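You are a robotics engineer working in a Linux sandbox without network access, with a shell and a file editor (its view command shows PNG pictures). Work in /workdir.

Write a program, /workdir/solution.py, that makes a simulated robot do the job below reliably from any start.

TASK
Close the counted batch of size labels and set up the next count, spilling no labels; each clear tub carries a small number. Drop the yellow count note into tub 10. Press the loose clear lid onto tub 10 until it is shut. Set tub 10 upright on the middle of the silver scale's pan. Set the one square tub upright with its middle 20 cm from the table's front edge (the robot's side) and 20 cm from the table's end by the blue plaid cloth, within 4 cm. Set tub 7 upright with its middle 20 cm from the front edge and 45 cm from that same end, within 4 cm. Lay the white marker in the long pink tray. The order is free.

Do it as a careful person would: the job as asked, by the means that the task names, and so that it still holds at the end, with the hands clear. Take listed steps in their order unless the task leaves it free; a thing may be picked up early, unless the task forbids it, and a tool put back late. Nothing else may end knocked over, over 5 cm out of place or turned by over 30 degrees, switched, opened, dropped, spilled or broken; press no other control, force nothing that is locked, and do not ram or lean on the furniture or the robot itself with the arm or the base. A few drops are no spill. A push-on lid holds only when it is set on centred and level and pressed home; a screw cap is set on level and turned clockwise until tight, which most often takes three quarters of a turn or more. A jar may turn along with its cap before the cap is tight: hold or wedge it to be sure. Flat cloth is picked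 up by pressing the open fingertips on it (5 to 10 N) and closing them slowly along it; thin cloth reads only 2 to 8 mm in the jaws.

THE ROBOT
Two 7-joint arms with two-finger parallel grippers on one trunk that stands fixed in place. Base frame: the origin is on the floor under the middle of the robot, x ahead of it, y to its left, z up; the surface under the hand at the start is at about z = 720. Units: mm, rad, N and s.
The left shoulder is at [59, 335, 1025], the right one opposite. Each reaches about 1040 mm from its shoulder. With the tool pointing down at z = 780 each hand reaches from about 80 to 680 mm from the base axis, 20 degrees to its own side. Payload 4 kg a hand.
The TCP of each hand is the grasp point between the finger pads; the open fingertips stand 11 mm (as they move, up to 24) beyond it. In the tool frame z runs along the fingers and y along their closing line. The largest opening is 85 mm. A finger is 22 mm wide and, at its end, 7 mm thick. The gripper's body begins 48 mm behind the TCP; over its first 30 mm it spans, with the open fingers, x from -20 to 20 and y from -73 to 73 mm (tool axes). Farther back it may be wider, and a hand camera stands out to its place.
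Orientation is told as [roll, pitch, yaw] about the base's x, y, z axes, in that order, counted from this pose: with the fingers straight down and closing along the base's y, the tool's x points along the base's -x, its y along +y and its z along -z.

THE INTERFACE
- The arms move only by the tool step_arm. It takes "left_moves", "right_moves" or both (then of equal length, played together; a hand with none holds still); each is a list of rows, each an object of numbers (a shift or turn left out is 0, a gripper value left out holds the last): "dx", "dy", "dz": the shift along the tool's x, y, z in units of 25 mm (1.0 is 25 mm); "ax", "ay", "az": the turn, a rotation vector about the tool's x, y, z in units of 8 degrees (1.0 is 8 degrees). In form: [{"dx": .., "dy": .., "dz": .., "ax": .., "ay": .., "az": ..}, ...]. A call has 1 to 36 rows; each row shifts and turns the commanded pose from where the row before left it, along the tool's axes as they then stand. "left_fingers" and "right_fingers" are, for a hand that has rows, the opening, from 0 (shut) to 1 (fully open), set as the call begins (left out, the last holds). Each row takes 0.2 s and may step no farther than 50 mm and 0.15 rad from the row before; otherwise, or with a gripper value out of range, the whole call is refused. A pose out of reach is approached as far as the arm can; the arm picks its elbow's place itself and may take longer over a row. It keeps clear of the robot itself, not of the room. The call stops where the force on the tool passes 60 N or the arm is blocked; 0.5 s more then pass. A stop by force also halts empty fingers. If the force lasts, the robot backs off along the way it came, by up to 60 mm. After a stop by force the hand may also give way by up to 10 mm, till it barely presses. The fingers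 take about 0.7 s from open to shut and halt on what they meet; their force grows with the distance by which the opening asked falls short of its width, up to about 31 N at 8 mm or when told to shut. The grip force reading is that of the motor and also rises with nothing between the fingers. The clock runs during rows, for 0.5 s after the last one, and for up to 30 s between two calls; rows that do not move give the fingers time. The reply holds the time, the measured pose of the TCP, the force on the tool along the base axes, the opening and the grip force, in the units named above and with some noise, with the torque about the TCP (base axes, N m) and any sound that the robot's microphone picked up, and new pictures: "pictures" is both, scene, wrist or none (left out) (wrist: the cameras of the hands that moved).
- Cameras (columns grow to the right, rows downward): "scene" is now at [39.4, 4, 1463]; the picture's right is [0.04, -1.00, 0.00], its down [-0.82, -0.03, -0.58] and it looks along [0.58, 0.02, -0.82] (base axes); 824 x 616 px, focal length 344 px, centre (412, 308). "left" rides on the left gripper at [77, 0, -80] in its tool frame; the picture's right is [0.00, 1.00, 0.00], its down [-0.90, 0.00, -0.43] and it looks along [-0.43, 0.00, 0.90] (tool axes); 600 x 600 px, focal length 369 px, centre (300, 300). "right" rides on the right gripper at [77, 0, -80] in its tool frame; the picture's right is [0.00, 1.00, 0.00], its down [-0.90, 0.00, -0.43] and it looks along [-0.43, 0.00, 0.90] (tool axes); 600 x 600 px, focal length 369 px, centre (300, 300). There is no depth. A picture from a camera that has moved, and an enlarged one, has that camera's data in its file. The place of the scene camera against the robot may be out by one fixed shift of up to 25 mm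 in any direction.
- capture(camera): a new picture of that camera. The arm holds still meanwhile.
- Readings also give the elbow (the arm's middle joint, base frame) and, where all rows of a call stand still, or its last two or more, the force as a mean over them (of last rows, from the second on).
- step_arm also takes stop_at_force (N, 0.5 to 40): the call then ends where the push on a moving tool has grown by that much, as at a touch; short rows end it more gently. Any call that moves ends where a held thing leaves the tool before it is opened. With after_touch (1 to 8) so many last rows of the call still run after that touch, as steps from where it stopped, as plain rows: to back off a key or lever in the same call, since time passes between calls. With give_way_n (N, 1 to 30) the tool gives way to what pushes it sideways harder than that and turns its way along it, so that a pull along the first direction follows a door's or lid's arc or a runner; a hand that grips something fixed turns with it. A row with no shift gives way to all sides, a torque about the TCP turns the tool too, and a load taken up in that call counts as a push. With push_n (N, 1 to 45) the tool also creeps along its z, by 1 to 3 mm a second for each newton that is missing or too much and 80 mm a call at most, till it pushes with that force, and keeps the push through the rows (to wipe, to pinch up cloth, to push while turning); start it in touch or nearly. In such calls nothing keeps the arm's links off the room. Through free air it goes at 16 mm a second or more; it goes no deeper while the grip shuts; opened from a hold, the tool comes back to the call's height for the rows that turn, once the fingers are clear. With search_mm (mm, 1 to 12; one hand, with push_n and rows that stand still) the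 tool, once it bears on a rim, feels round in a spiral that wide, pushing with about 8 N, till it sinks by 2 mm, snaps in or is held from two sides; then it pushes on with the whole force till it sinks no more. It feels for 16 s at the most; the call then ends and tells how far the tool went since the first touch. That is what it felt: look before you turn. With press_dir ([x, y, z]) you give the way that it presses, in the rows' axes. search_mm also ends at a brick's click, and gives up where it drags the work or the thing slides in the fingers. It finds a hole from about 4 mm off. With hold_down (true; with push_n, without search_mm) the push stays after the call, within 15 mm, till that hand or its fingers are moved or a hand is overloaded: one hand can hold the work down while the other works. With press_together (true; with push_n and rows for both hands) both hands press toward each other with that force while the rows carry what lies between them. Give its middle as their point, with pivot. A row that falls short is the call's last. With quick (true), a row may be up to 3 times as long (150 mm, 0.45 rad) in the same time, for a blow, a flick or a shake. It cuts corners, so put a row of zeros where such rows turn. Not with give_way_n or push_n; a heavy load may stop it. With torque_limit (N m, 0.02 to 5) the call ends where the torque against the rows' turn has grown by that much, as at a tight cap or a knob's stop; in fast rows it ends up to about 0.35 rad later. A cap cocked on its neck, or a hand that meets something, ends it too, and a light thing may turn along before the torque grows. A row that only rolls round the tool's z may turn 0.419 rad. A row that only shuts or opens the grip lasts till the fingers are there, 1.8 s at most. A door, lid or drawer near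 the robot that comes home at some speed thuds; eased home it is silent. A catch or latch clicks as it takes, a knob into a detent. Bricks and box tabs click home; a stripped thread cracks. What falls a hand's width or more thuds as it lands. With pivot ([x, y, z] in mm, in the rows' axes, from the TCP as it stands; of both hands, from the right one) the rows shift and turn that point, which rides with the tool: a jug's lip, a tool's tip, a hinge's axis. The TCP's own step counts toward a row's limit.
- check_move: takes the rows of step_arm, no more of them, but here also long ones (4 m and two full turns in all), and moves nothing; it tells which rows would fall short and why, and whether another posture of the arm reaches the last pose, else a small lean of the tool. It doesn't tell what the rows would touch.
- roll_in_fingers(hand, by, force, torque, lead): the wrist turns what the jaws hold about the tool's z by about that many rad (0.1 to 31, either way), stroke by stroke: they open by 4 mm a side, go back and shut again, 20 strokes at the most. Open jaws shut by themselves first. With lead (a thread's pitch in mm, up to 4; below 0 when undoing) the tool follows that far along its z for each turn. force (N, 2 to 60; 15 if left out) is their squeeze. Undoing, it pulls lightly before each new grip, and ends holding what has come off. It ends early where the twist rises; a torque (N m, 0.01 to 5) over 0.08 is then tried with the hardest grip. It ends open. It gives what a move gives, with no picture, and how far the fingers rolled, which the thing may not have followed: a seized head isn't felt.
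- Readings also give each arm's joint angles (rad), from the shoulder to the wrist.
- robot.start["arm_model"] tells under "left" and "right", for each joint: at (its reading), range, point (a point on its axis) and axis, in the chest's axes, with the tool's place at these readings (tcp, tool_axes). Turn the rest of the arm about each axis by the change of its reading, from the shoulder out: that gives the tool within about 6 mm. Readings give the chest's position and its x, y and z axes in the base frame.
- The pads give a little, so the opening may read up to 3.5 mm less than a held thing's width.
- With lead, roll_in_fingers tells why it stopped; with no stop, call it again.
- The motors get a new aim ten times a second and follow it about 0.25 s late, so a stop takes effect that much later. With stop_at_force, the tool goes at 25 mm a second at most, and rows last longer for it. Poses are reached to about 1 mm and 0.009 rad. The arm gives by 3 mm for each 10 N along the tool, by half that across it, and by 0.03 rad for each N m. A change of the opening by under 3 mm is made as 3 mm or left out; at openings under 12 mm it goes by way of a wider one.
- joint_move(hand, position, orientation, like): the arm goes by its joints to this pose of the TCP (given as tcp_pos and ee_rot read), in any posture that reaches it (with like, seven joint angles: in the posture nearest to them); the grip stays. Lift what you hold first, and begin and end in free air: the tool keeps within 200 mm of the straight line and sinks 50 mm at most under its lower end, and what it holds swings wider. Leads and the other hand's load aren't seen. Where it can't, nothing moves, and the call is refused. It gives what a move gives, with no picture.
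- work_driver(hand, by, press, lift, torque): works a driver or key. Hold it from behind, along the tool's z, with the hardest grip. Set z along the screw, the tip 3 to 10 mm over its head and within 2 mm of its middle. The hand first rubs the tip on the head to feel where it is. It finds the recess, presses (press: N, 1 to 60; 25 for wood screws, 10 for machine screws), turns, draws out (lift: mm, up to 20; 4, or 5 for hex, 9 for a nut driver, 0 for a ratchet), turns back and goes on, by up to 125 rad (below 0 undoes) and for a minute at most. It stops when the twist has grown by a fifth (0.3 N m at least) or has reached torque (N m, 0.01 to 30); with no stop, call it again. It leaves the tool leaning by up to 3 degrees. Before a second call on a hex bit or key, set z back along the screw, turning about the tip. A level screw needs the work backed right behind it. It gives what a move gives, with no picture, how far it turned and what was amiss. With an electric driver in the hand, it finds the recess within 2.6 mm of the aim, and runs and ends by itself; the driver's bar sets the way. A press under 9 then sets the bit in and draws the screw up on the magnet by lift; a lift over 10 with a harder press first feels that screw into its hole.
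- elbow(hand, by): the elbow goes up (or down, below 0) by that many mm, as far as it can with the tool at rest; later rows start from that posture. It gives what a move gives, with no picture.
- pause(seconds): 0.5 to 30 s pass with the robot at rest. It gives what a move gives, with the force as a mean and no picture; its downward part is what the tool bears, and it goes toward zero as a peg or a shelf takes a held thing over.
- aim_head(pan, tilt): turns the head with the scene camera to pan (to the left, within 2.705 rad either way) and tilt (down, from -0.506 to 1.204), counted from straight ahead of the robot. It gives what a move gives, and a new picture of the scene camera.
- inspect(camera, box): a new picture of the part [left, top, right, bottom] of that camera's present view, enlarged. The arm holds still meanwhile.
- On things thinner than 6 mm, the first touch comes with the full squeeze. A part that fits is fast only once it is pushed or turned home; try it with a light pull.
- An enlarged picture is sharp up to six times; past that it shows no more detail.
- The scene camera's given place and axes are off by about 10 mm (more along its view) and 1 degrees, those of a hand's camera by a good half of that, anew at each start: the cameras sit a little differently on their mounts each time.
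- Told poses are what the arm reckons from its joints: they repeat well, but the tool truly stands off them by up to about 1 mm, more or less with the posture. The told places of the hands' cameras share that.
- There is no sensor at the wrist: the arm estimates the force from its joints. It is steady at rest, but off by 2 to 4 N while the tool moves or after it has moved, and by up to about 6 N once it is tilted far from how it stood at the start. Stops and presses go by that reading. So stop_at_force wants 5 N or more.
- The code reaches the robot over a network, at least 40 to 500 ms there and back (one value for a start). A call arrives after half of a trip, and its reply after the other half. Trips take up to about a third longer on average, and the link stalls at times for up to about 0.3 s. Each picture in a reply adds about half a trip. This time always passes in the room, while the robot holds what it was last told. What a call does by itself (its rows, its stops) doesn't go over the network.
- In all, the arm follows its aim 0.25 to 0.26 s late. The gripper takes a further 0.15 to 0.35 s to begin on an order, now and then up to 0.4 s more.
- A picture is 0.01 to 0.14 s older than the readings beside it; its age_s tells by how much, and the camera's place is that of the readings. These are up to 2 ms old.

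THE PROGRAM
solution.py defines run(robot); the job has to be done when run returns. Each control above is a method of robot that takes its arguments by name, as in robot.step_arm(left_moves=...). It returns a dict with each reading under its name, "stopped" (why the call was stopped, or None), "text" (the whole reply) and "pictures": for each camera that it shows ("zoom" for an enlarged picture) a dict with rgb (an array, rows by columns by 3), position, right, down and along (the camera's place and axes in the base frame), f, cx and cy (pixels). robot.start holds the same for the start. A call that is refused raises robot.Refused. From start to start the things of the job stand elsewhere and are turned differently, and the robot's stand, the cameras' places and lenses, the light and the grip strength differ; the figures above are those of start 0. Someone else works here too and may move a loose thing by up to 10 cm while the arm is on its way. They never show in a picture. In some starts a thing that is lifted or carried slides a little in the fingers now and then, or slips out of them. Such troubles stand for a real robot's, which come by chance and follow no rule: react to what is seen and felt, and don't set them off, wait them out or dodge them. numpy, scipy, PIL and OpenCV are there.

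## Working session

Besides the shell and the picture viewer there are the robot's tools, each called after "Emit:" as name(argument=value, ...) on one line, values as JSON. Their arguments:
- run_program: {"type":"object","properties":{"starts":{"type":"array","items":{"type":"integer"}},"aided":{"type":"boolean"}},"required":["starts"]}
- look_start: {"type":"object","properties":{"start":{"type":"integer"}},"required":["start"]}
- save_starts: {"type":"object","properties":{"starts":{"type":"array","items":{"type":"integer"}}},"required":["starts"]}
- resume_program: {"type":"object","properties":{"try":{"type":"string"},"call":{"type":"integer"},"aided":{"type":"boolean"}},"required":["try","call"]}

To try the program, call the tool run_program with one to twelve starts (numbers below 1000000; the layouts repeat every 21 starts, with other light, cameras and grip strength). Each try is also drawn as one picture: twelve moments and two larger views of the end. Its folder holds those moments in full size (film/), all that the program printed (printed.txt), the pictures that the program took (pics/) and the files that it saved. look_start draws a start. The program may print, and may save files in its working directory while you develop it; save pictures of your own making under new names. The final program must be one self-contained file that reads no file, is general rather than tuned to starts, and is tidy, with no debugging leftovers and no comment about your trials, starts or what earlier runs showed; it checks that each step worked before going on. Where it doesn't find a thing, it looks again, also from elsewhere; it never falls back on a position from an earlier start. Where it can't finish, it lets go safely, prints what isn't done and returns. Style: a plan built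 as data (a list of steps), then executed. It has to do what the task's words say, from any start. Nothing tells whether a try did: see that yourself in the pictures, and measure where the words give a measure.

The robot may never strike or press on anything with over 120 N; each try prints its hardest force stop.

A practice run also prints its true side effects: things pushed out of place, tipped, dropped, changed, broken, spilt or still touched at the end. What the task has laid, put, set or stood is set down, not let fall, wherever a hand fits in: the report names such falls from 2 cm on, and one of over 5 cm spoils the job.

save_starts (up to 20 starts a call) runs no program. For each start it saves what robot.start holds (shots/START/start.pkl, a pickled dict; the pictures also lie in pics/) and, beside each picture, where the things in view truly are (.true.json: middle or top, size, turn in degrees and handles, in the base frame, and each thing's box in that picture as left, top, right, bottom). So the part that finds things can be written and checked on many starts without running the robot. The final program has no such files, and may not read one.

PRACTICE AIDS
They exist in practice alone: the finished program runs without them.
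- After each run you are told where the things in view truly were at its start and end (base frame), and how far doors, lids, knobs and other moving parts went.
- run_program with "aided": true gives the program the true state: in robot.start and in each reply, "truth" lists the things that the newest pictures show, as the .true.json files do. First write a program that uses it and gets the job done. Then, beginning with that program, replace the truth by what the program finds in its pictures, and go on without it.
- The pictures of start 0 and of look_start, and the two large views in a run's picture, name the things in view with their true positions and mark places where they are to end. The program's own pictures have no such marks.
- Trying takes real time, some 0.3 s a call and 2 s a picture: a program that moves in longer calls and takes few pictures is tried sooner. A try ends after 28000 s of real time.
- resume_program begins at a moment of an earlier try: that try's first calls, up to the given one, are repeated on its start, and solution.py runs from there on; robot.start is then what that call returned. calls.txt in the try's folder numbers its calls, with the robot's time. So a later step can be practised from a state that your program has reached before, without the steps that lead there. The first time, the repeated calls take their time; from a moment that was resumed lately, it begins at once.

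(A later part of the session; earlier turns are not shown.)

```bash
cd /workdir && grep -h -B2 "held thing left" runs/0*/log.txt | grep -v " fit " | cut -c1-140; dev/lg.sh 037_start2018 80 112
```

```text
[94] t198 step_ r 1 {'right_fingers': 0.0} [ 553.6 -123.7  745.5] [  -0.    0. -179.] w 12.0 F [-0.1, 0.8, 1.9] 
[95] t199 step_ r 1  [ 553.5 -123.5  745.5] [  -0.    0. -179.] w 12.0 F [-0.2, 0.8, 1.7] 
[96] t201 step_ r 9  [ 553.2 -122.7  797.9] [  -0.    0. -179.] w 0.0 F [-0.5, -0.8, -0.5] ['stopped in row 7 (right hand): the held thing l
--
[142] t285 step_ r 1 {'right_fingers': 0.0} [ 554.  -130.8  746.3] [  -0.    0. -178.] w 12.0 F [-0.6, -1.0, 1.0] 
[143] t286 step_ r 1  [ 554.  -130.8  746.3] [  -0.    0. -178.] w 12.0 F [0.0, -0.9, 1.5] 
[144] t288 step_ r 9  [ 554.1 -131.1  815.5] [  -0.    0. -179.] w 0.0 F [0.6, 0.0, 0.5] ['stopped in row 9 (right hand): the held thing lef
--
[225] t464 step_ l 1  [673.3 256.1 796.4] [-11.  -0.  91.] w 6.9 F [0.4, -2.7, 0.7] 
[226] t465 step_ l 3  [673.6 255.8 814.2] [-11.  -0.  91.] w 6.9 F [0.5, -0.8, -0.8] 
[227] t467 step_ l 14  [522.4 259.9 814.7] [-11.  -0.  90.] w 0.0 F [1.7, -0.4, 0.8] ['stopped in row 9 (left hand): the held thing left the
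--
[97] t201 step_ r 1 {'right_fingers': 0.0} [ 450.7 -169.5  745.6] [  -0.   -0. -180.] w 11.9 F [-0.5, -2.1, 2.1] 
[98] t201 step_ r 1  [ 450.7 -169.5  745.6] [  -0.   -0. -180.] w 11.9 F [0.1, -1.7, -0.1] 
[99] t203 step_ r 9  [ 449.3 -169.7  806.2] [  -0.   -0. -180.] w 0.0 F [-0.3, -1.4, -1.1] ['stopped in row 8 (right hand): the held thing l
[80] l 1 f1.0 [451.5 25.6 909.6] [0 15 -160] w 84.7 
[81] fit tub 10 [501.6 43.7 776.5] yaw -78.4 s 1.00 v 1.00 
[81] ===== press the lid onto tub 10
[82] joint l 0 [400.4 520.3 1040.1] [0 0 90] w 84.7 
[83] joint r 0 [490.9 -172.7 900.1] [0 15 -100] w 85.2 
[84] r 2 [490.4 -172.3 856.5] [0 15 -100] w 85.2 
[85] fit the lid [500.2 -119.8 724] yaw -0.1 s 1.00 v 1.00 
[86] r 3 [488.3 -183.5 900.2] [0 15 -100] w 85.2 
[87] joint r 0 [492.2 -8.6 909.2] [0 15 -100] w 85.2 
[88] fit tub 10 [502.1 43.7 776.5] yaw -78.5 s 1.00 v 1.00 
[89] joint r 0 [500.1 -169.7 900] [0 0 0] w 85.2 
[90] r 1 f0.31 [500.2 -169.7 900.2] [0 0 -0] w 25.9 
[91] r 2 [499.1 -169.7 854.9] [0 0 -0] w 25.9 
[92] fit the lid [500.5 -119.3 724] yaw -0.1 s 1.00 v 0.87 
[93] r 3 [501.2 -169 779.5] [0 0 -0] w 25.9 
[94] r 3 s8 [500.8 -169 751.4] [0 0 -0] w 25.9 F [0.8, -1.1, 2.6] 
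[95] r 5 s5 [500.3 -168.7 745.3] [0 0 -0] w 25.9 F [0.9, 0.1, 2.6] TOUCH5
[96] r 1 [500.3 -168.5 745.4] [0 0 -0] w 25.9 
[97] r 1 f0.0 [500.5 -169 745.9] [0 0 -0] w 12.0 
[98] r 1 [500.6 -168.9 745.9] [0 0 -0] w 12.0 
[99] r 9 [500.3 -168.9 816.2] [0 0 -0] w 12.0 
[100] r 16 [453 34.9 815.5] [0 0 -78] w 12.0 
[101] r 3 [427.4 51.7 845.6] [0 0 -79] w 12.0 
[102] fit tub 10 [502 44.3 776.5] yaw -78.1 s 1.00 v 0.49 
[102] fit the lid [475.3 61.4 824.1] yaw -78.7 tilt 0.3 s 0.95 v 0.28 
[103] r 6 [455 33.9 810.5] [0 0 -78] w 12.0 
[104] r 1 [454 33.8 810.8] [0 0 -78] w 12.0 
[105] r 4 s5 [454.4 34 801.6] [0 0 -78] w 12.0 F [-1.3, 0.5, 3.2] 
[106] r 1 f0.28 [454.5 34.1 801.6] [0 0 -78] w 24.0 
[107] r 1 [454.5 34.1 801.6] [0 0 -78] w 24.0 
[108] r 4 [454.6 34.2 831.8] [0 0 -78] w 24.0 
[109] r 3 [454.1 34.6 900.1] [0 0 -78] w 24.0 
[110] joint r 0 [511.6 -8.6 911.8] [0 15 -80] w 24.0 
[111] r 1 f1.0 [511.7 -8.6 911.8] [0 15 -80] w 85.2 
[112] fit the lid [501.9 44.8 779] yaw -78.1 s 1.00 v 1.00 
```

```bash
cd /workdir; ls; ls dev; wc -l dev/p*.py; cat dev/build.sh
```

```text
dev
my
pics
runs
shots
solution.py
start0
summ.py
base.py
build.sh
c1.py
c2.py
c3.py
c4.py
c5.py
c6.py
cands.pkl
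cands2.pkl
debug.py
dims.py
e.py
e1.py
e2.py
e3.py
e4.py
e5.py
e6.py
e7.py
ed.py
k1.py
kin.py
lg.sh
lib.py
mk.sh
mont.py
mounts.pkl
p1_motion.py
p2_vision.py
p3_hand.py
p4_world.py
p5_job.py
q1.py
q10.py
q11.py
q12.py
q13.py
q14.py
q15.py
q16.py
q17.py
q18.py
q19.py
q2.py
q20.py
q3.py
q4.py
q5.py
q6.py
q7.py
q8.py
q9.py
show.py
sm.py
t1.py
t2.py
v1.py
v2.py
v3.py
x1.py
x2.py
xa.py
xb.py
xd.sh
xdata.py
xdrop.py
xf.sh
xfast.py
xlib.py
xp.sh
xr.sh
  196 dev/p1_motion.py
  427 dev/p2_vision.py
  190 dev/p3_hand.py
  245 dev/p4_world.py
  460 dev/p5_job.py
 1518 total
#!/bin/sh
# build.sh [extra files...]: parts + extras -> solution.py
cd /workdir; cat dev/p[0-9]_*.py "$@" > solution.py; python3 -m pyflakes solution.py 2>/dev/null | head; python3 -c "import ast;ast.parse(open('solution.py').read())"; wc -l solution.py
```

```bash
cd /workdir; cat dev/p5*.py
```

```text
# ---------------------------------------------------------------- taking and setting down

HOVER = 110.0
SLIDE = 22.0                # a thing may slide or sag this far down in the fingers
LID_WELL = 3.3              # the lid's sunken middle lies this far under its outline


@dataclass
class Grip:
    hold: Pose              # the tool in the thing's frame
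    opening: float          # with which the jaws come up to the thing
    widths: tuple           # what they read once they have it
    cost: float
    feel: bool = False      # the fingertips first feel for the surface under them


def wall_grips(shape, pose):
    """An open tub is pinched by the middle of a wall, best the one toward the robot."""
    for side, flip, lean in product(range(4), (90, -90), (0, -12, 12, -25, 25)):
        out = heading(90 * side)
        half = (shape.length, shape.width)[side % 2] / 2 - 3
        axes = turn(np.cross(Z, out), 11) @ turn(out, lean) @ down(90 * side + flip)
        cost = abs(lean) / 15 + half / 40 + 3 * (pose.R @ out)[0]
        yield Grip(tips_at(half * out + 19.5 * axes[:, 2], axes), 28, (3, 11), cost)


def rim_grips(shape, pose):
    """The lid, and the tub under it, are pinched by the lid's raised rim, best a long side."""
    for side, flip in product(range(4), (90, -90)):
        half = (shape.length, shape.width)[side % 2] / 2 - 5
        hold = tips_at(half * heading(90 * side) - LID_WELL * Z, down(90 * side + flip))
        yield Grip(hold, 26, (8, 15), half / 8, feel=True)


def barrel_grips(shape, pose):
    """The marker is taken across its barrel, with the fingertips just clear of the table."""
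    for flip, roll, lean in product((0, 180), (0, -8, 8, -15, 15), (0, -12, 12, -22, 22, -32, 32)):
        axes = turn(X, roll) @ turn(Y, lean) @ down(flip)
        lowest = abs(axes[2, :2]) @ (11, 19)
        tips = 8 * X + axes[:, 2] * (shape.height - lowest) / -axes[2, 2]
        yield Grip(tips_at(tips, axes), 24, (9.5, 17), abs(roll) / 7 + (lean / 18) ** 2, feel=True)


GRIPS = {TUB_7: wall_grips, SQUARE_TUB: wall_grips, LID: rim_grips, SHUT_TUB: rim_grips,
         MARKER: barrel_grips}


@dataclass
class Carry:
    hand: Hand
    grip: Grip
    way: list               # the thing's poses from over its place to over the goal
    goal: Pose


def ways_over(world, shape, goal):
    """Ways for the thing, each as low as what stands in between allows, with their costs.

    It is best drawn toward the table's front first, out from among its neighbours."""
    start, underside = world.where[shape], shape.underside()
    front = -world.table.R[:, 0]
    pull = min(150.0, (goal.p - start.p) @ front)
    lowest = max(start.p[2] + 18, goal.p[2] + 10)
    for cost, via in [(2, [])] + [(0, [start.shifted(pull * front)])] * int(pull > 30):
        for z in np.arange(lowest, lowest + 100, 4):
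            way = [level(at_height(pose.p, z), pose.yaw) for pose in (start, *via, goal)]
            swept = np.array([pose.apply(underside) for pose in spaced(way, 12, 8)])
            if world.room(swept - (SLIDE - 8) * Z, [shape]) > 8:
                yield cost + (z - lowest) / 8 + abs(wrap(goal.yaw - start.yaw)) / 90, way
                break


def plan_carry(world, shape, goals):
    """The easiest hand, grip, way and goal, such that the arm reaches and the hand hits nothing."""
    start = world.where[shape]
    ways = [(cost + rank / 3, way, goal) for rank, goal in enumerate(goals)
            for cost, way in ways_over(world, shape, goal)]
    options = []
    for hand, grip in product(world.hands, GRIPS[shape](shape, start)):
        approach = [(start @ grip.hold).backed(HOVER), start @ grip.hold]
        room = world.hand_room(approach, grip.opening, [shape, *world.under(shape, start)])
        if room > 1 and hand.reaches(approach):
            for cost, way, goal in ways:
                stretch = sum(norm((pose @ grip.hold).p - hand.shoulder) for pose in (start, goal))
                twist = abs(wrap(approach[1].facing - hand.rest.facing))
                cost += grip.cost + stretch / 400 + twist / 300 + max(0.0, 12 - room) / 3
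                options.append((cost, Carry(hand, grip, way, goal)))
    options.sort(key=lambda option: option[0])
    for least_room, (_, plan) in product((8, 1), options):
        route = [pose @ plan.grip.hold for pose in (start, *plan.way, plan.goal)]
        route = [route[0].backed(HOVER), *route, route[-1].backed(60)]
        apart_from = [shape, *world.under(shape, plan.goal)]
        if (world.hand_room(route[2:], plan.grip.opening, apart_from) > least_room
                and plan.hand.reaches(route)):
            return plan
    raise Blocked(f"no hand can bring {shape.name} to its place")


def fetch(world, shape, plan):
    """Takes the thing and carries it along the way; gives the tool's pose in the thing's frame."""
    hand, grip = world.use(plan.hand), plan.grip
    hand.travel((world.where[shape] @ grip.hold).backed(HOVER), grip.opening)
    pose = world.confirm(shape, hand)
    grasp = pose @ grip.hold
    hand.move(grasp.backed(35))
    if grip.feel:
        hand.feel(grasp)
        hand.move(hand.pose.shifted(0.7 * Z))
    else:
        hand.move(grasp, stride=10, stop_at_force=8)
    hold = pose.inverse() @ hand.pose
    if not grip.widths[0] < hand.grip(0) < grip.widths[1]:
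        raise Trouble(f"the jaws read {hand.opening:.1f} mm on {shape.name}")
    hand.taken_at, world.carried = hand.pose, (shape, hold)
    hand.move(level(at_height(pose.p, plan.way[0].p[2]), pose.yaw) @ hold, stride=8)
    hand.move(*(pose @ hold for pose in plan.way[1:]), stride=20)
    if not grip.widths[0] < hand.opening < grip.widths[1]:
        hand.taken_at = None
        raise Trouble(f"{shape.name} is no longer in the jaws")
    return hold


def release(world, pose, opening, onward=None):
    """Opens the fingers and draws them back or onward; the thing is expected in this pose."""
    hand, (shape, _) = world.working, world.carried
    hand.taken_at = world.carried = None
    world.note_place(shape, pose)
    hand.grip(opening)
    hand.move(onward or hand.pose.backed(30), stride=10)


def transfer(world, shape, goals, onto=None):
    """Brings a thing, just seen, to the easiest of these poses that is free."""
    goals = [goal for goal in goals if set(world.under(shape, goal)) <= {onto}]
    if not goals:
        raise Blocked(f"the place for {shape.name} is taken")
    plan = plan_carry(world, shape, goals)
    landing = plan.goal @ fetch(world, shape, plan)
    if plan.hand.lower(landing.shifted(1.5 * Z), early=4) > SLIDE:
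        raise Trouble(f"{shape.name} met something on its way down")
    release(world, plan.goal, 19 if shape is MARKER else plan.grip.opening)


def stands_at(pose, point, mm):
    return norm((pose.p - point)[:2]) < mm and abs(pose.p[2] - point[2]) < 6 and pose.tilt < 4


# ---------------------------------------------------------------- the note

NOTE_INSET = 6.0            # the note's middle lies this far inside the table's end to be pinched


def note_pinch(world, hand, table, point):
    """The way in to pinch the note where it overhangs the table's end; None if out of reach."""
    out = world.side * table.R[:, 1]
    for skew in (0, 8, 16):
        axes = turn(Z, skew * world.side) @ turn(np.cross(Z, out), 62) @ down(table.yaw + 180)
        beyond = 3 + skew / 5 - (point - table.p) @ out
        pinch = tips_at(at_height(point + beyond * out, TABLE_Z + 2), axes)
        route = [pinch.backed(40).shifted(70 * Z), pinch.backed(40), pinch]
        if hand.reaches(route):
            return route
    return None


def slide_note(world, hand):
    """Slides the note under shut fingertips until it overhangs the table's end."""
    note, table = world.where[NOTE], world.table
    for from_front, yaw in product((100, 140, 180, 220, 60), (180, 135, 90, 225, 45)):
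        goal = level(world.on_table(from_front, NOTE_INSET) + Z,
                     note.yaw + wrap(table.yaw - note.yaw, 90))
        end = tips_at(world.on_table(from_front, NOTE_INSET + 8), down(table.yaw + yaw * world.side))
        route = [(note @ goal.inverse() @ end).backed(HOVER), note @ goal.inverse() @ end, end]
        if (world.hand_room(route, 0) > 5 and hand.reaches(route)
                and note_pinch(world, hand, table, goal.p)):
            break
    else:
        raise Blocked("the note has no free way to the table's end")
    hand.travel(route[0], 0)
    start = world.confirm(NOTE, hand) @ goal.inverse() @ end
    hand.move(start.backed(15))
    hand.feel(start)
    world.where[NOTE] = goal
    hand.follow([Pose(at_height(end.p, hand.pose.p[2]), end.R)], 15, push_n=4)
    hand.follow([hand.pose.backed(30)], 10)


def take_note(world, hand):
    for _ in range(3):
        note = world.locate(NOTE, hand)
        table = fit(world.corner, [world.last_view], world.table)
        inset = world.side * (table.p - note.p) @ table.R[:, 1]
        route = note_pinch(world, hand, table, note.p)
        if inset < NOTE_INSET + 4 and abs(wrap(note.yaw - table.yaw, 90)) < 15 and route:
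            break
        slide_note(world, hand)
    else:
        raise Trouble("the note does not slide to the table's end")
    hand.travel(route[0].shifted(60 * Z), 30)
    hand.move(*route[:2])
    hand.move(route[2], stride=10, stop_at_force=8)
    width = hand.grip(0)
    if not 0.5 < width < 5:
        raise Trouble(f"the jaws read {width:.1f} mm on the note")
    inward = -world.side * table.R[:, 1]
    hand.taken_at = route[2].shifted(100 * inward + 15 * Z)
    world.carried = (NOTE, note.inverse() @ hand.pose)
    hand.move(route[2].shifted(15 * Z), stride=10)
    hand.move(route[2].shifted(100 * inward + 60 * Z), stride=20)
    hand.move(Pose(at_height(note.p + 130 * inward, TABLE_Z + 130), down(table.yaw + 180)), stride=25)


def way_to_drop(hand, tub):
    """From where the hand is to over the tub, aslant down to near the labels, and upright there.

    Let go like that, the note falls flat onto the labels instead of cutting in between them."""
    ways = []
    for end, flip in product((tub, tub @ HALF_TURN), (90, -90)):
        drop = end @ tips_at((8, 0, -8.5), turn(Y, 39) @ down(flip))
        inside = end @ tips_at(-15 * Z, down(flip) @ turn(Y, 22))
        ways.append([hand.pose, end @ tips_at(76 * Z, down(flip)), drop.shifted(55 * Z), drop, inside])
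    ways.sort(key=lambda way: way[0].gap(way[1])[1])
    return max(ways, key=lambda way: min(hand.arm.margin(way), 0.25))


def guard_tub(world, hand):
    """Keeps the fingers inside tub 10 till it and what is in it have come to rest.

    While the labels give way under the note, the light tub may slide. The fingers stop it, and
    nudge it back to see whether it stays."""
    station, tub = hand.pose, world.where[TUB_10]
    home = tub.p
    for _ in range(6):
        views, at_rest = hand.wait_for_rest()
        guesses = search(TUB_10, views, home, 70, (tub.yaw - 44, tub.yaw + 44), count=2)
        tub = max((match(TUB_10, views, guess, in_sight=0.35) for guess in (tub, *guesses)),
                  key=lambda found: found[1])[0]
        outward = home - tub.p
        if np.any(abs(outward @ tub.R[:, :2]) > (44, 20)):
            hand.move(station.shifted(30 * outward / norm(outward)), station, stride=10)
        elif at_rest:
            break
    world.note_place(TUB_10, tub)
    hand.move(station.shifted(40 * Z), stride=10)


def drop_note(world):
    hand = world.hands[int(world.side < 0)]
    tub = world.locate(TUB_10, hand)
    take_note(world, hand)
    hand.move(way_to_drop(hand, tub)[1], stride=25)
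    if not world.is_still_there(TUB_10, hand):
        world.locate(TUB_10, hand)
    tub = world.where[TUB_10]
    _, *approach, drop, inside = way_to_drop(hand, tub)
    hand.move(*approach, stride=25)
    hand.move(drop, stride=10, stop_at_force=8)
    if hand.opening < 0.5:
        hand.taken_at = None
        raise Trouble("the note is no longer in the jaws")
    release(world, level(at_height(tub.p, TABLE_Z + NOTE.height), 0), 18, inside)
    guard_tub(world, hand)


def note_is_in_tub(world):
    """The note left the fingers over tub 10, and shows in there or else nowhere beside it."""
    tub, note = world.where.get(TUB_10), world.where.get(NOTE)
    if not world.note_dropped and tub and note and TUB_10.distance(tub, note.p) < 0:
        tub = world.locate(TUB_10)
        floor = tub.apply(grid(np.arange(-70, 70), np.arange(-45, 45), -35))
        if np.sum(world.last_view.sample(yellow, floor) > NOTE_YELLOW) < 60:
            for note in world.candidates(NOTE, world.survey()):
                if TUB_10.distance(tub, note.p) > 0 and world.examine(NOTE, note, None, False):
                    world.where[NOTE] = note
                    return False
        world.note_dropped = True
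        del world.where[NOTE]
    return world.note_dropped


# ---------------------------------------------------------------- the lid

def lid_seats(tub):
    seat = level(at_height(tub.p, TABLE_Z + LID_ON_TUB), tub.yaw)
    return [seat, seat @ HALF_TURN]


def lid_is_seated(world):
    lid, seat = world.where[LID], lid_seats(world.where[TUB_10])[0]
    return stands_at(lid, seat.p, 3.5) and abs(wrap(lid.yaw - seat.yaw, 180)) < 3


def set_lid_on(world):
    """Lays the lid on tub 10, after a look that shows both the held lid and the tub's rim."""
    plan = plan_carry(world, LID, lid_seats(world.where[TUB_10]))
    hand, hold = plan.hand, fetch(world, LID, plan)
    aside = 23 * hold.R[:, 0] + 22 * heading(bearing(hold.p)) + 45 * Z
    hand.move(plan.goal @ hold.shifted(aside), stride=15)
    views = [hand.look()]
    expected = hand.pose @ hold.inverse()
    lid = fit(LID, views, expected)
    tub, share = match(TUB_10, views, world.where[TUB_10], in_sight=0.45)
    if support(LID, views, lid)[0] < 0.6:
        raise Trouble("the lid has shifted in the fingers")
    if share < 0.6:
        raise Trouble("tub 10 is no longer where it was")
    world.where[TUB_10] = tub
    seat = min(lid_seats(tub), key=lambda pose: pose.gap(lid)[1])
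    landing = seat @ lid.inverse() @ hand.pose
    hand.move(landing.shifted(25 * Z), landing.shifted(10 * Z), stride=10)
    hand.settle(landing.shifted(10 * Z))
    hand.lower(landing.shifted(1.5 * Z), early=3)
    release(world, seat, 24)


def press_lid(world):
    """Presses the middle of the lid till it is heard to snap."""
    lid = world.where[LID]
    hand = world.use(world.hand_for(lid.p))
    presses = [tips_at(lid.p - LID_WELL * Z, down(hand.pose.facing + yaw)) for yaw in (0, 45, -45, 90, -90, 180)]
    press = max(presses, key=lambda pose: hand.reaches([pose]))
    hand.travel(press.backed(HOVER), 0)
    world.confirm(LID, hand)
    hand.move(press.backed(15))
    hand.feel(press)
    world.link.heard = ""
    for force in (15, 30, 38):
        if "snap" not in world.link.heard:
            hand.step([{}] * 5, push_n=force)
    hand.follow([hand.pose.backed(40)], 10)
    if "snap" not in world.link.heard:
        raise Trouble("the lid did not snap")
    world.where[SHUT_TUB] = level(at_height(lid.p, TABLE_Z + SHUT_TUB.height), lid.yaw)
    del world.where[LID], world.where[TUB_10]


def shut_tub(world):
    lid = world.locate(LID)
    if lid.p[2] < TABLE_Z + 30:
        world.locate(TUB_10)
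    set_lid_on(world)
    world.locate(LID)
    if not lid_is_seated(world):
        raise Trouble("the lid lies off the tub's rim")
    press_lid(world)


def tub_is_shut(world):
    return SHUT_TUB in world.where


# ---------------------------------------------------------------- the other steps

def pan_middle(world):
    return world.where[SCALE].apply([-18, 0, SHUT_TUB.height])


def weigh_tub(world):
    goals = [level(pan_middle(world), world.where[SCALE].yaw + yaw) for yaw in (0, 180, 90, 270)]
    transfer(world, SHUT_TUB, goals, SCALE)


def tub_is_on_scale(world):
    world.locate(SCALE)
    return stands_at(world.locate(SHUT_TUB), pan_middle(world), 10)


def set_tub(world, shape, from_front, from_end):
    point = world.on_table(from_front, from_end) + shape.height * Z
    transfer(world, shape, [level(point, world.where[shape].yaw + yaw) for yaw in (0, 30, -30)])


def tub_is_set(world, shape, from_front, from_end):
    return stands_at(world.locate(shape), world.on_table(from_front, from_end) + shape.height * Z, 18)


def lay_marker(world):
    tray = world.where[TRAY]
    places = [level((along, 0, MARKER_IN_TRAY - TRAY.height), yaw)
              for along in (0, 40, -40, 80, -80) for yaw in (0, 180)]
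    goals = [tray @ place @ level((-MARKER.beyond[0] / 2, 0, 0), 0) for place in places]
    transfer(world, MARKER, goals, TRAY)


def marker_is_in_tray(world):
    tray = world.locate(TRAY)
    marker = tray.inverse() @ world.locate(MARKER)
    return bool(np.all(abs(marker.apply([[-52, 0, 0], [77, 0, 0]])[:, :2]) < (205, 13)))


# ---------------------------------------------------------------- the plan

@dataclass
class Step:
    words: str
    act: object
    check: object           # looks, and tells whether the step's aim holds
    arguments: tuple = ()
    needs: object = None    # the act of a step that has to be done before


PLAN = [
    Step("drop the note into tub 10", drop_note, note_is_in_tub),
    Step("press the lid onto tub 10", shut_tub, tub_is_shut, needs=drop_note),
    Step("lay the marker in the tray", lay_marker, marker_is_in_tray),
    Step("set tub 10 on the scale", weigh_tub, tub_is_on_scale, needs=shut_tub),
    Step("set the square tub in its place", set_tub, tub_is_set, (SQUARE_TUB, 200, 200)),
    Step("set tub 7 in its place", set_tub, tub_is_set, (TUB_7, 200, 450)),
]
TRIES = 4                   # at one step, before the next is taken up
ROUNDS = 3                  # through the plan; the last one finds nothing left to do


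def recover(world, words, trouble):
    print(f"{words}: {trouble}")
    try:
        world.let_go()
    except world.troubles as further:
        print(f"{words}: {further}")


def perform(world, step):
    """Looks whether the step's aim holds and acts till it does; tells whether it holds."""
    for tries_left in range(TRIES, -1, -1):
        try:
            if step.check(world, *step.arguments):
                return True
            if tries_left:
                world.acts += 1
                step.act(world, *step.arguments)
        except world.troubles as trouble:
            recover(world, step.words, trouble)
            if isinstance(trouble, Blocked):
                break
    return False


def work_through(world):
    """Goes through the plan until a round needs no act; gives the steps that are not done."""
    for _ in range(ROUNDS):
        undone, acts_before = [], world.acts
        for step in PLAN:
            if step.needs in [other.act for other in undone] or not perform(world, step):
                undone.append(step)
        if world.acts == acts_before:
            break
    return undone


def run(robot):
    world = World(robot)
    stock = Step("look over the table", World.take_stock, World.has_stock)
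    undone = work_through(world) if perform(world, stock) else PLAN
    perform(world, Step("take the hands away", World.park, World.is_parked))
    for step in undone:
        print(f"Not done: {step.words}.")
    if not undone:
        print("All steps are done.")
```

```bash
cd /workdir; cat dev/p3*.py dev/p4*.py
```

```text
# ---------------------------------------------------------------- a hand

CAMERA = np.array([77.0, 0.0, -80.0])
SIGHT = turn(Y, -15) @ Z    # a line of sight of the hand camera that passes clear of the fingers


@cache
def hand_points(opening):
    """Points that fill out the fingers, the gripper's body and the camera, in the tool frame."""
    body = np.array(list(product((-38, 38), (-55, 55), (-80, -150))))
    camera = CAMERA + np.array(list(product((-25, 25), (-48, 48), (-30, 16))))
    parts = gripper_parts(opening) + [body, camera]
    return np.unique(np.round([a + part * (b - a) for corners in parts
                               for a, b in combinations(corners, 2) for part in (0, 0.5, 1)]), axis=0)


def spaced(route, mm, degrees):
    """The poses of a route, filled in to no more than this far apart."""
    poses = [route[0]]
    for a, b in zip(route, route[1:]):
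        count = max(1, math.ceil(max(np.divide(a.gap(b), (mm, degrees)))))
        poses += [a.toward(b, (k + 1) / count) for k in range(count)]
    return poses


class Hand:
    def __init__(self, link, side):
        self.link, self.side = link, side
        self.sign = 1 if side == "left" else -1
        self.arm = Kinematics(link.robot.start, side)
        self.shoulder = np.array([59.0, 335.0 * self.sign, 1025.0])
        self.rest = Pose(np.array([400.0, 520.0 * self.sign, 1040.0]), down(90 * self.sign))
        self.mount = None
        self.taken_at = None        # where the hand closed on what it holds

    @property
    def pose(self):
        readings = self.link.readings
        axes = Rotation.from_euler("xyz", readings[f"{self.side}_ee_rot"]).as_matrix()
        return Pose(np.array(readings[f"{self.side}_tcp_pos"], float), axes @ FINGERS_DOWN)

    @property
    def opening(self):
        return min(max(self.link.readings[f"{self.side}_grip_width"], 0.0), OPEN)

    def step(self, rows, opening=None, **options):
        options[f"{self.side}_moves"] = rows
        if opening is not None:
            options[f"{self.side}_fingers"] = opening / OPEN
        reply = self.link("step_arm", **options)
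        if "left the tool" in (reply["stopped"] or ""):
            self.taken_at = None
            raise Trouble(f"what the {self.side} hand held has left its fingers")
        return reply

    def follow(self, route, stride, **options):
        """Moves in straight lines, stride mm to a row; tells why it stopped, or None."""
        poses = spaced([self.pose, *route], stride, min(7.0, max(2.0, stride / 4)))
        steps = [a.inverse() @ b for a, b in zip(poses, poses[1:])]
        rows = [dict(zip(("dx", "dy", "dz", "ax", "ay", "az"),
                         np.r_[step.p / 25, np.degrees(rotvec(step.R)) / 8].tolist()))
                for step in steps]
        for first in range(0, len(rows), 36):
            stopped = self.step(rows[first:first + 36], **options)["stopped"]
            if stopped:
                return stopped
        return None

    def move(self, *route, stride=35, **options):
        stopped = self.follow(route, stride, **options)
        if stopped:
            raise Trouble(f"the {self.side} hand met something: {stopped}")
        if self.pose.gap(route[-1])[0] > 8:
            raise Trouble(f"the {self.side} hand did not get where it was sent")

    def settle(self, goal):
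        for _ in range(3):
            if max(np.divide(self.pose.gap(goal), (0.6, 0.4))) > 1:
                self.move(goal, stride=10)

    def lower(self, goal, early):
        """Goes slowly down to the goal or to a touch, and gives how far above the goal it ended.

        A touch that comes more than early mm too soon is felt for once more."""
        for _ in range(2):
            self.follow([goal], 2.5, stop_at_force=5)
            short = self.pose.p[2] - goal.p[2]
            if short < early:
                break
        return short

    def feel(self, expected):
        """Brings the fingertips onto the surface that they should meet at about this pose."""
        self.move(expected.shifted(6 * Z), stride=10, stop_at_force=8)
        if not 1.5 < self.lower(expected.shifted(-6 * Z), early=10) < 10:
            raise Trouble(f"the {self.side} hand did not feel the surface where it should be")

    def grip(self, opening):
        self.step([{}], opening)
        self.step([{}])
        return self.opening

    def rise(self):
        """Draws the hand back along its fingers, and up to the height for travel."""
        here = self.pose
        if here.p[2] < TRAVEL_Z - 5:
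            out = here.backed(min(60.0, TRAVEL_Z - here.p[2]))
            routes = [[out, Pose(at_height(out.p, TRAVEL_Z) - inward * heading(bearing(
                out.p - self.shoulder)), out.R)] for inward in (0, 40, 80)]
            self.follow(max(routes, key=lambda route: min(self.arm.margin(route), 0.1)), 35)

    def travel(self, goal, opening=OPEN):
        """Takes the hand over everything to a pose in free air; what it holds, it keeps."""
        mm, degrees = self.pose.gap(goal)
        low = min(self.pose.p[2], goal.p[2]) < TABLE_Z + 125
        if mm > (30 if low else 150) or degrees > 25 or self.arm.margin([self.pose, goal]) < 0.1:
            self.rise()
            self.swing(Pose(at_height(goal.p, max(goal.p[2], TRAVEL_Z)), goal.R))
        if self.taken_at is None and abs(self.opening - opening) > 3:
            self.step([{}], opening)
        if max(np.divide(self.pose.gap(goal), (3, 2))) > 1:
            self.move(goal)

    def swing(self, goal):
        posture = self.arm.posture(goal)
        angles = Rotation.from_matrix(goal.R @ FINGERS_DOWN).as_euler("xyz")
        like = {} if posture is None else {"like": posture.tolist()}
        reply = self.link("joint_move", hand=self.side, position=goal.p.tolist(),
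                          orientation=angles.tolist(), **like)
        if reply["stopped"]:
            raise Trouble(f"the {self.side} arm was stopped: {reply['stopped']}")

    def reaches(self, route, margin=0.15):
        """Whether the arm can come down to the route's first pose and follow it."""
        first = route[0]
        above = Pose(at_height(first.p, max(first.p[2], TRAVEL_Z)), first.R)
        return self.arm.margin([above, *route]) > margin

    def vantage(self, point, distance, yaw=None, ray=-Z):
        """A pose within reach in which the camera sees the point, as nearly as may be along the ray."""
        yaw = self.pose.facing if yaw is None else yaw
        outward = heading(bearing(point - self.shoulder))
        options = []
        for slant, roll in product((0, 12, 24, 36), range(0, 360, 20)):
            sight = turn(np.cross(outward, Z), slant) @ ray
            upright = down(roll)
            axes = Rotation.align_vectors([sight], [upright @ SIGHT])[0].as_matrix() @ upright
            pose = Pose(point - distance * sight - axes @ CAMERA, axes)
            cost = slant / 8 + pose.tilt / 12 + abs(wrap(pose.facing - yaw)) / 80
            options.append((cost, pose))
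        for _, pose in sorted(options, key=lambda option: option[0]):
            if pose.p[2] > TABLE_Z + 125 and self.reaches([pose], 0.25):
                return pose
        raise Trouble(f"the {self.side} hand cannot get a view of that place")

    def capture(self):
        picture = self.link("capture", camera=self.side)["pictures"][self.side]
        return picture, self.pose, self.opening

    def look(self):
        picture, tool, opening = self.capture()
        return View(picture, self.mount, tool, opening)

    def wait_for_rest(self):
        """Waits a minute at most for the picture to stay the same; gives it, and whether it did."""
        earlier, same = self.look(), 0
        for _ in range(15):
            self.link("pause", seconds=4)
            view = self.look()
            earlier, same = (view, 0) if view.differs_from(earlier) else (earlier, same + 1)
            if same == 4:
                break
        return [view], same == 4

    def magnify(self, point, half=45):
        """An enlarged view of the place around a point."""
        readings = View(self.link.readings["pictures"][self.side], self.mount)
        column, row = np.clip(readings.pixels(point), half, 600 - half).astype(int).tolist()
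        box = [column - half, row - half, column + half, row + half]
        return View(self.link("inspect", camera=self.side, box=box)["pictures"]["zoom"], self.mount)

    def put_back(self):
        """Brings what is held down again where it was taken."""
        if self.taken_at is not None:
            origin, self.taken_at = self.taken_at, None
            over = Pose(at_height(origin.p, max(self.pose.p[2], origin.p[2] + 15)), origin.R)
            self.follow([over], 15, stop_at_force=8)
            self.lower(Pose(at_height(self.pose.p, origin.p[2]), self.pose.R), early=4)


# ---------------------------------------------------------------- keeping track of the things

THINGS = (NOTE, LID, TUB_10, TUB_7, SQUARE_TUB, SCALE, TRAY, MARKER)
# Looks at the table for each hand: ahead, to its own side, the camera's distance, the hand's yaw.
SURVEY = ((430, 330, 400, 100), (520, 170, 270, 40), (480, 40, 380, 100),
          (620, -50, 270, 140), (740, 90, 360, 180), (720, 340, 380, 170))
CLOSE = 230.0
STRAYS = 250.0              # a tub once seen close is not sought farther than this from there


def match(shape, views, guess, in_sight, loose=False):
    """The outline fitted near the guess, and how well the pictures bear it out.

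    in_sight is the part of it that ought to be seen; a loose one may also lean or lie higher."""
    pose = fit(shape, views, guess)
    share, seen = support(shape, views, pose)
    if loose and shape.band and share < 0.8:
        free = fit(shape, views, pose, LOOSE, (5.0, 4.0, 3.0, 2.0, 1.6, 1.6))
        free_share, free_seen = support(shape, views, free)
        rise = abs(free.p[2] - guess.p[2])
        if free_share > max(share + 0.15, 0.85) and rise < 25:
            flat = level(at_height(free.p, guess.p[2]), free.yaw)
            pose, share, seen = flat if free.tilt < 5 and rise < 7 else free, free_share, free_seen
    pose = vetted(shape, views, pose)
    return pose, 0.0 if pose is None else share * min(1.0, seen / in_sight)


class World:
    """Both hands, and where the things were last seen."""

    def __init__(self, robot):
        self.link = Link(robot)
        self.hands = [Hand(self.link, "left"), Hand(self.link, "right")]
        self.where = {}
        self.seen_close = set()
        self.numbered = {}          # where each tub stood when its number was read
        self.carried = None         # the thing in the working hand, and the tool in its frame
        self.note_dropped = False
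        self.corner = None          # the table's corner by the cloth, and its pose
        self.table = None
        self.side = 1
        self.working = None
        self.last_view = None
        self.acts = 0
        self.troubles = (Trouble, robot.Refused)

    def use(self, hand):
        """Makes room for this hand."""
        if self.working not in (None, hand):
            self.working.travel(self.working.rest)
        self.working = hand
        return hand

    def park(self):
        self.use(None)

    def is_parked(self):
        return self.working is None

    def hand_for(self, point):
        """The hand at work if the point is not far over on the other side, else the nearer one."""
        if self.working is not None and point[1] * self.working.sign > -80:
            return self.working
        return self.hands[int(point[1] < 0)]

    def survey(self):
        """Views of the whole work place; the first ones also calibrate the hand cameras."""
        shots = []
        for hand, (ahead, aside, distance, yaw) in product(self.hands, SURVEY):
            point = np.array([ahead, aside * hand.sign, TABLE_Z])
            self.use(hand).travel(hand.vantage(point, distance, yaw * hand.sign))
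            shots.append((hand, *hand.capture()))
        if self.hands[0].mount is None:
            self.hands[0].mount, self.hands[1].mount = find_mounts(
                [View(shot[1]) for shot in shots], [self.hands.index(shot[0]) for shot in shots])
        return [View(picture, hand.mount, tool, opening) for hand, picture, tool, opening in shots]

    def take_stock(self):
        for hand in self.hands:
            hand.rise()
            hand.swing(hand.rest)
        views = self.survey()
        self.side = cloth_side(views)
        self.corner = TableCorner("the table", 280, -450 * self.side, 0, 0, wooden)
        guesses = search(self.corner, views, np.array([330, 480 * self.side, TABLE_Z]), 200, (-20, 20))
        self.table, share = match(self.corner, views, guesses[0], 0.6) if guesses else (None, 0.0)
        if share < 0.4:
            raise Trouble("the table's corner is not to be seen")
        for shape in THINGS:
            for lead in self.candidates(shape, views)[:1]:
                self.where[shape] = lead

    def has_stock(self):
        return bool(self.where)

    def candidates(self, shape, views):
        """The places on the table where the thing may be, the clearer and nearer ones first."""
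        guesses = search(shape, views, WORK_MIDDLE + shape.height * Z, WORK_REACH, count=8)
        matches = [match(shape, views, guess, in_sight=1.0) for guess in guesses
                   if min(self.from_edges(guess.p)) > -20]
        matches = [(pose, share) for pose, share in matches if share > 0.35]
        matches.sort(key=lambda found: max(norm(found[0].p[:2]), 850) / 1500 - found[1])
        return [pose for pose, _ in matches[:5]]

    def leads(self, shape):
        if shape in self.where:
            yield self.where[shape]
        for lead in self.candidates(shape, self.survey()):
            known = shape.band and shape in self.seen_close
            if not known or norm(lead.p - self.where[shape].p) < STRAYS:
                yield lead

    def look_at(self, shape, pose, hand=None, aslant=False):
        """A close view, from above or aslant; the tray is to lie across the picture."""
        hand = self.use(hand or self.hand_for(pose.p))
        yaw = hand.pose.facing + 120 * aslant
        if shape is TRAY:
            yaw += wrap(pose.yaw + 90 - yaw, 180)
        distance = max(CLOSE, 0.8 * shape.length) + 40 * aslant
        hand.travel(hand.vantage(pose.p, distance, yaw, turn(X, -20 * aslant * hand.sign) @ -Z))
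        self.last_view = hand.look()
        return self.last_view

    def heights(self, shape):
        """The heights at which the outline may be: on the table, or where the thing may stand."""
        others = {LID: [LID_ON_TUB], SHUT_TUB: [SCALE.height + SHUT_TUB.height],
                  MARKER: [MARKER_IN_TRAY]}
        return [TABLE_Z + height for height in [shape.height] + others.get(shape, [])]

    def is_borne(self, shape, pose):
        """Whether the height goes with the place: the shut tub stands high only on the scale."""
        if shape is not SHUT_TUB or SCALE not in self.where:
            return True
        over_scale = SCALE.distance(self.where[SCALE], at_height(pose.p, TABLE_Z)) < 0
        return over_scale == (pose.p[2] > TABLE_Z + shape.height + 8)

    def examine(self, shape, lead, hand, aslant):
        """The thing's pose from a close look near the lead, or None."""
        for _ in range(3):
            views = [self.look_at(shape, lead, hand, aslant)]
            pose, share = match(shape, views, lead, shape.in_sight)
            if share < 0.88:
                guesses = [guess for z in self.heights(shape)
                           for guess in search(shape, views, at_height(lead.p, z), 125, count=2)]
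                others = [match(shape, views, guess, shape.in_sight, loose=True)
                          for guess in guesses if self.is_borne(shape, guess)]
                pose, share = max([(pose, share), *others], key=lambda found: found[1])
            if share < 0.5 or norm(pose.p - lead.p) < 30:
                return pose if share > shape.sure else None
            lead = pose
        return None

    def locate(self, shape, hand=None):
        """Where the thing is now; if need be it is sought from other sides and all over the table."""
        unread = []
        for lead in self.leads(shape):
            pose = self.examine(shape, lead, hand, False) or self.examine(shape, lead, hand, True)
            number = pose and self.number_on(shape, pose)
            if number == shape.number:
                return self.note_place(shape, pose)
            if pose and not number:
                unread.append(pose)
        if not unread:
            raise Blocked(f"{shape.name} is not to be seen")
        print(f"No number can be read on what looks like {shape.name}.")
        return self.note_place(shape, unread[0])

    def note_place(self, shape, pose):
        if shape is SCALE and shape in self.seen_close and pose.gap(self.where[shape])[1] > 90:
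            pose = pose @ HALF_TURN     # its display may be covered by now
        self.where[shape] = pose
        self.numbered[shape] = pose.p
        self.seen_close.add(shape)
        return pose

    def number_on(self, shape, pose):
        """The number on a tub's stickers, unless it was read in this place; None if illegible."""
        if not shape.number or (shape in self.numbered and norm(self.numbered[shape] - pose.p) < 40):
            return shape.number
        hand, number = self.working, None
        frames = [sticker(shape, end) for end in (pose, pose @ HALF_TURN)]
        for frame in sorted(frames, key=lambda frame: norm(frame.p - hand.shoulder)):
            ray = (heading(bearing(frame.R[:, 2])) - 1.1 * Z) / math.hypot(1, 1.1)
            try:
                vantage = hand.vantage(frame.p, 290, ray=ray)
            except Trouble:
                continue
            hand.travel(vantage)
            hand.look()
            number = read_number(hand.magnify(frame.p), frame) or number
            if number == shape.number:
                break
        return number

    def is_still_there(self, shape, hand):
        """A last look from where the hand is; what is still in its place is noted more exactly."""
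        known = self.where[shape]
        pose, share = match(shape, [hand.look()], known, in_sight=0.45)
        if share < shape.sure - 0.1 or max(np.divide(known.gap(pose), (4, 4))) > 1:
            return False
        self.where[shape] = pose
        return True

    def confirm(self, shape, hand):
        if not self.is_still_there(shape, hand):
            raise Trouble(f"{shape.name} is no longer where it was")
        return self.where[shape]

    def let_go(self):
        """After a trouble: puts back what is still held, notes where the thing was left, gets clear."""
        hand, carried, self.carried = self.working, self.carried, None
        if hand is None:
            return
        hand.put_back()
        if carried is not None:
            shape, hold = carried
            left = hand.pose @ hold.inverse()
            self.where[shape] = level(at_height(left.p, TABLE_Z + shape.height), left.yaw)
        if hand.opening < 20:
            hand.grip(hand.opening + 12)
        hand.rise()

    def room(self, points, apart_from=()):
        """How far these points stay from the known things."""
        return min(float(shape.distance(pose, points).min())
                   for shape, pose in self.where.items() if shape not in (NOTE, *apart_from))

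    def under(self, shape, pose):
        """The other things that this one touches in that pose."""
        underside = pose.apply(shape.underside())
        return [other for other, place in self.where.items()
                if other is not shape and other.distance(place, underside).min() < 2]

    def hand_room(self, route, opening, apart_from=()):
        points = hand_points(opening)
        return self.room(np.array([pose.apply(points) for pose in spaced(route, 25, 10)]), apart_from)

    def on_table(self, from_front, from_end):
        return self.table.apply([from_front, -from_end * self.side, 0])

    def from_edges(self, point):
        """How far a point lies from the table's front edge, and from its end by the cloth."""
        return self.table.inverse().apply(point)[:2] * (1, -self.side)
```

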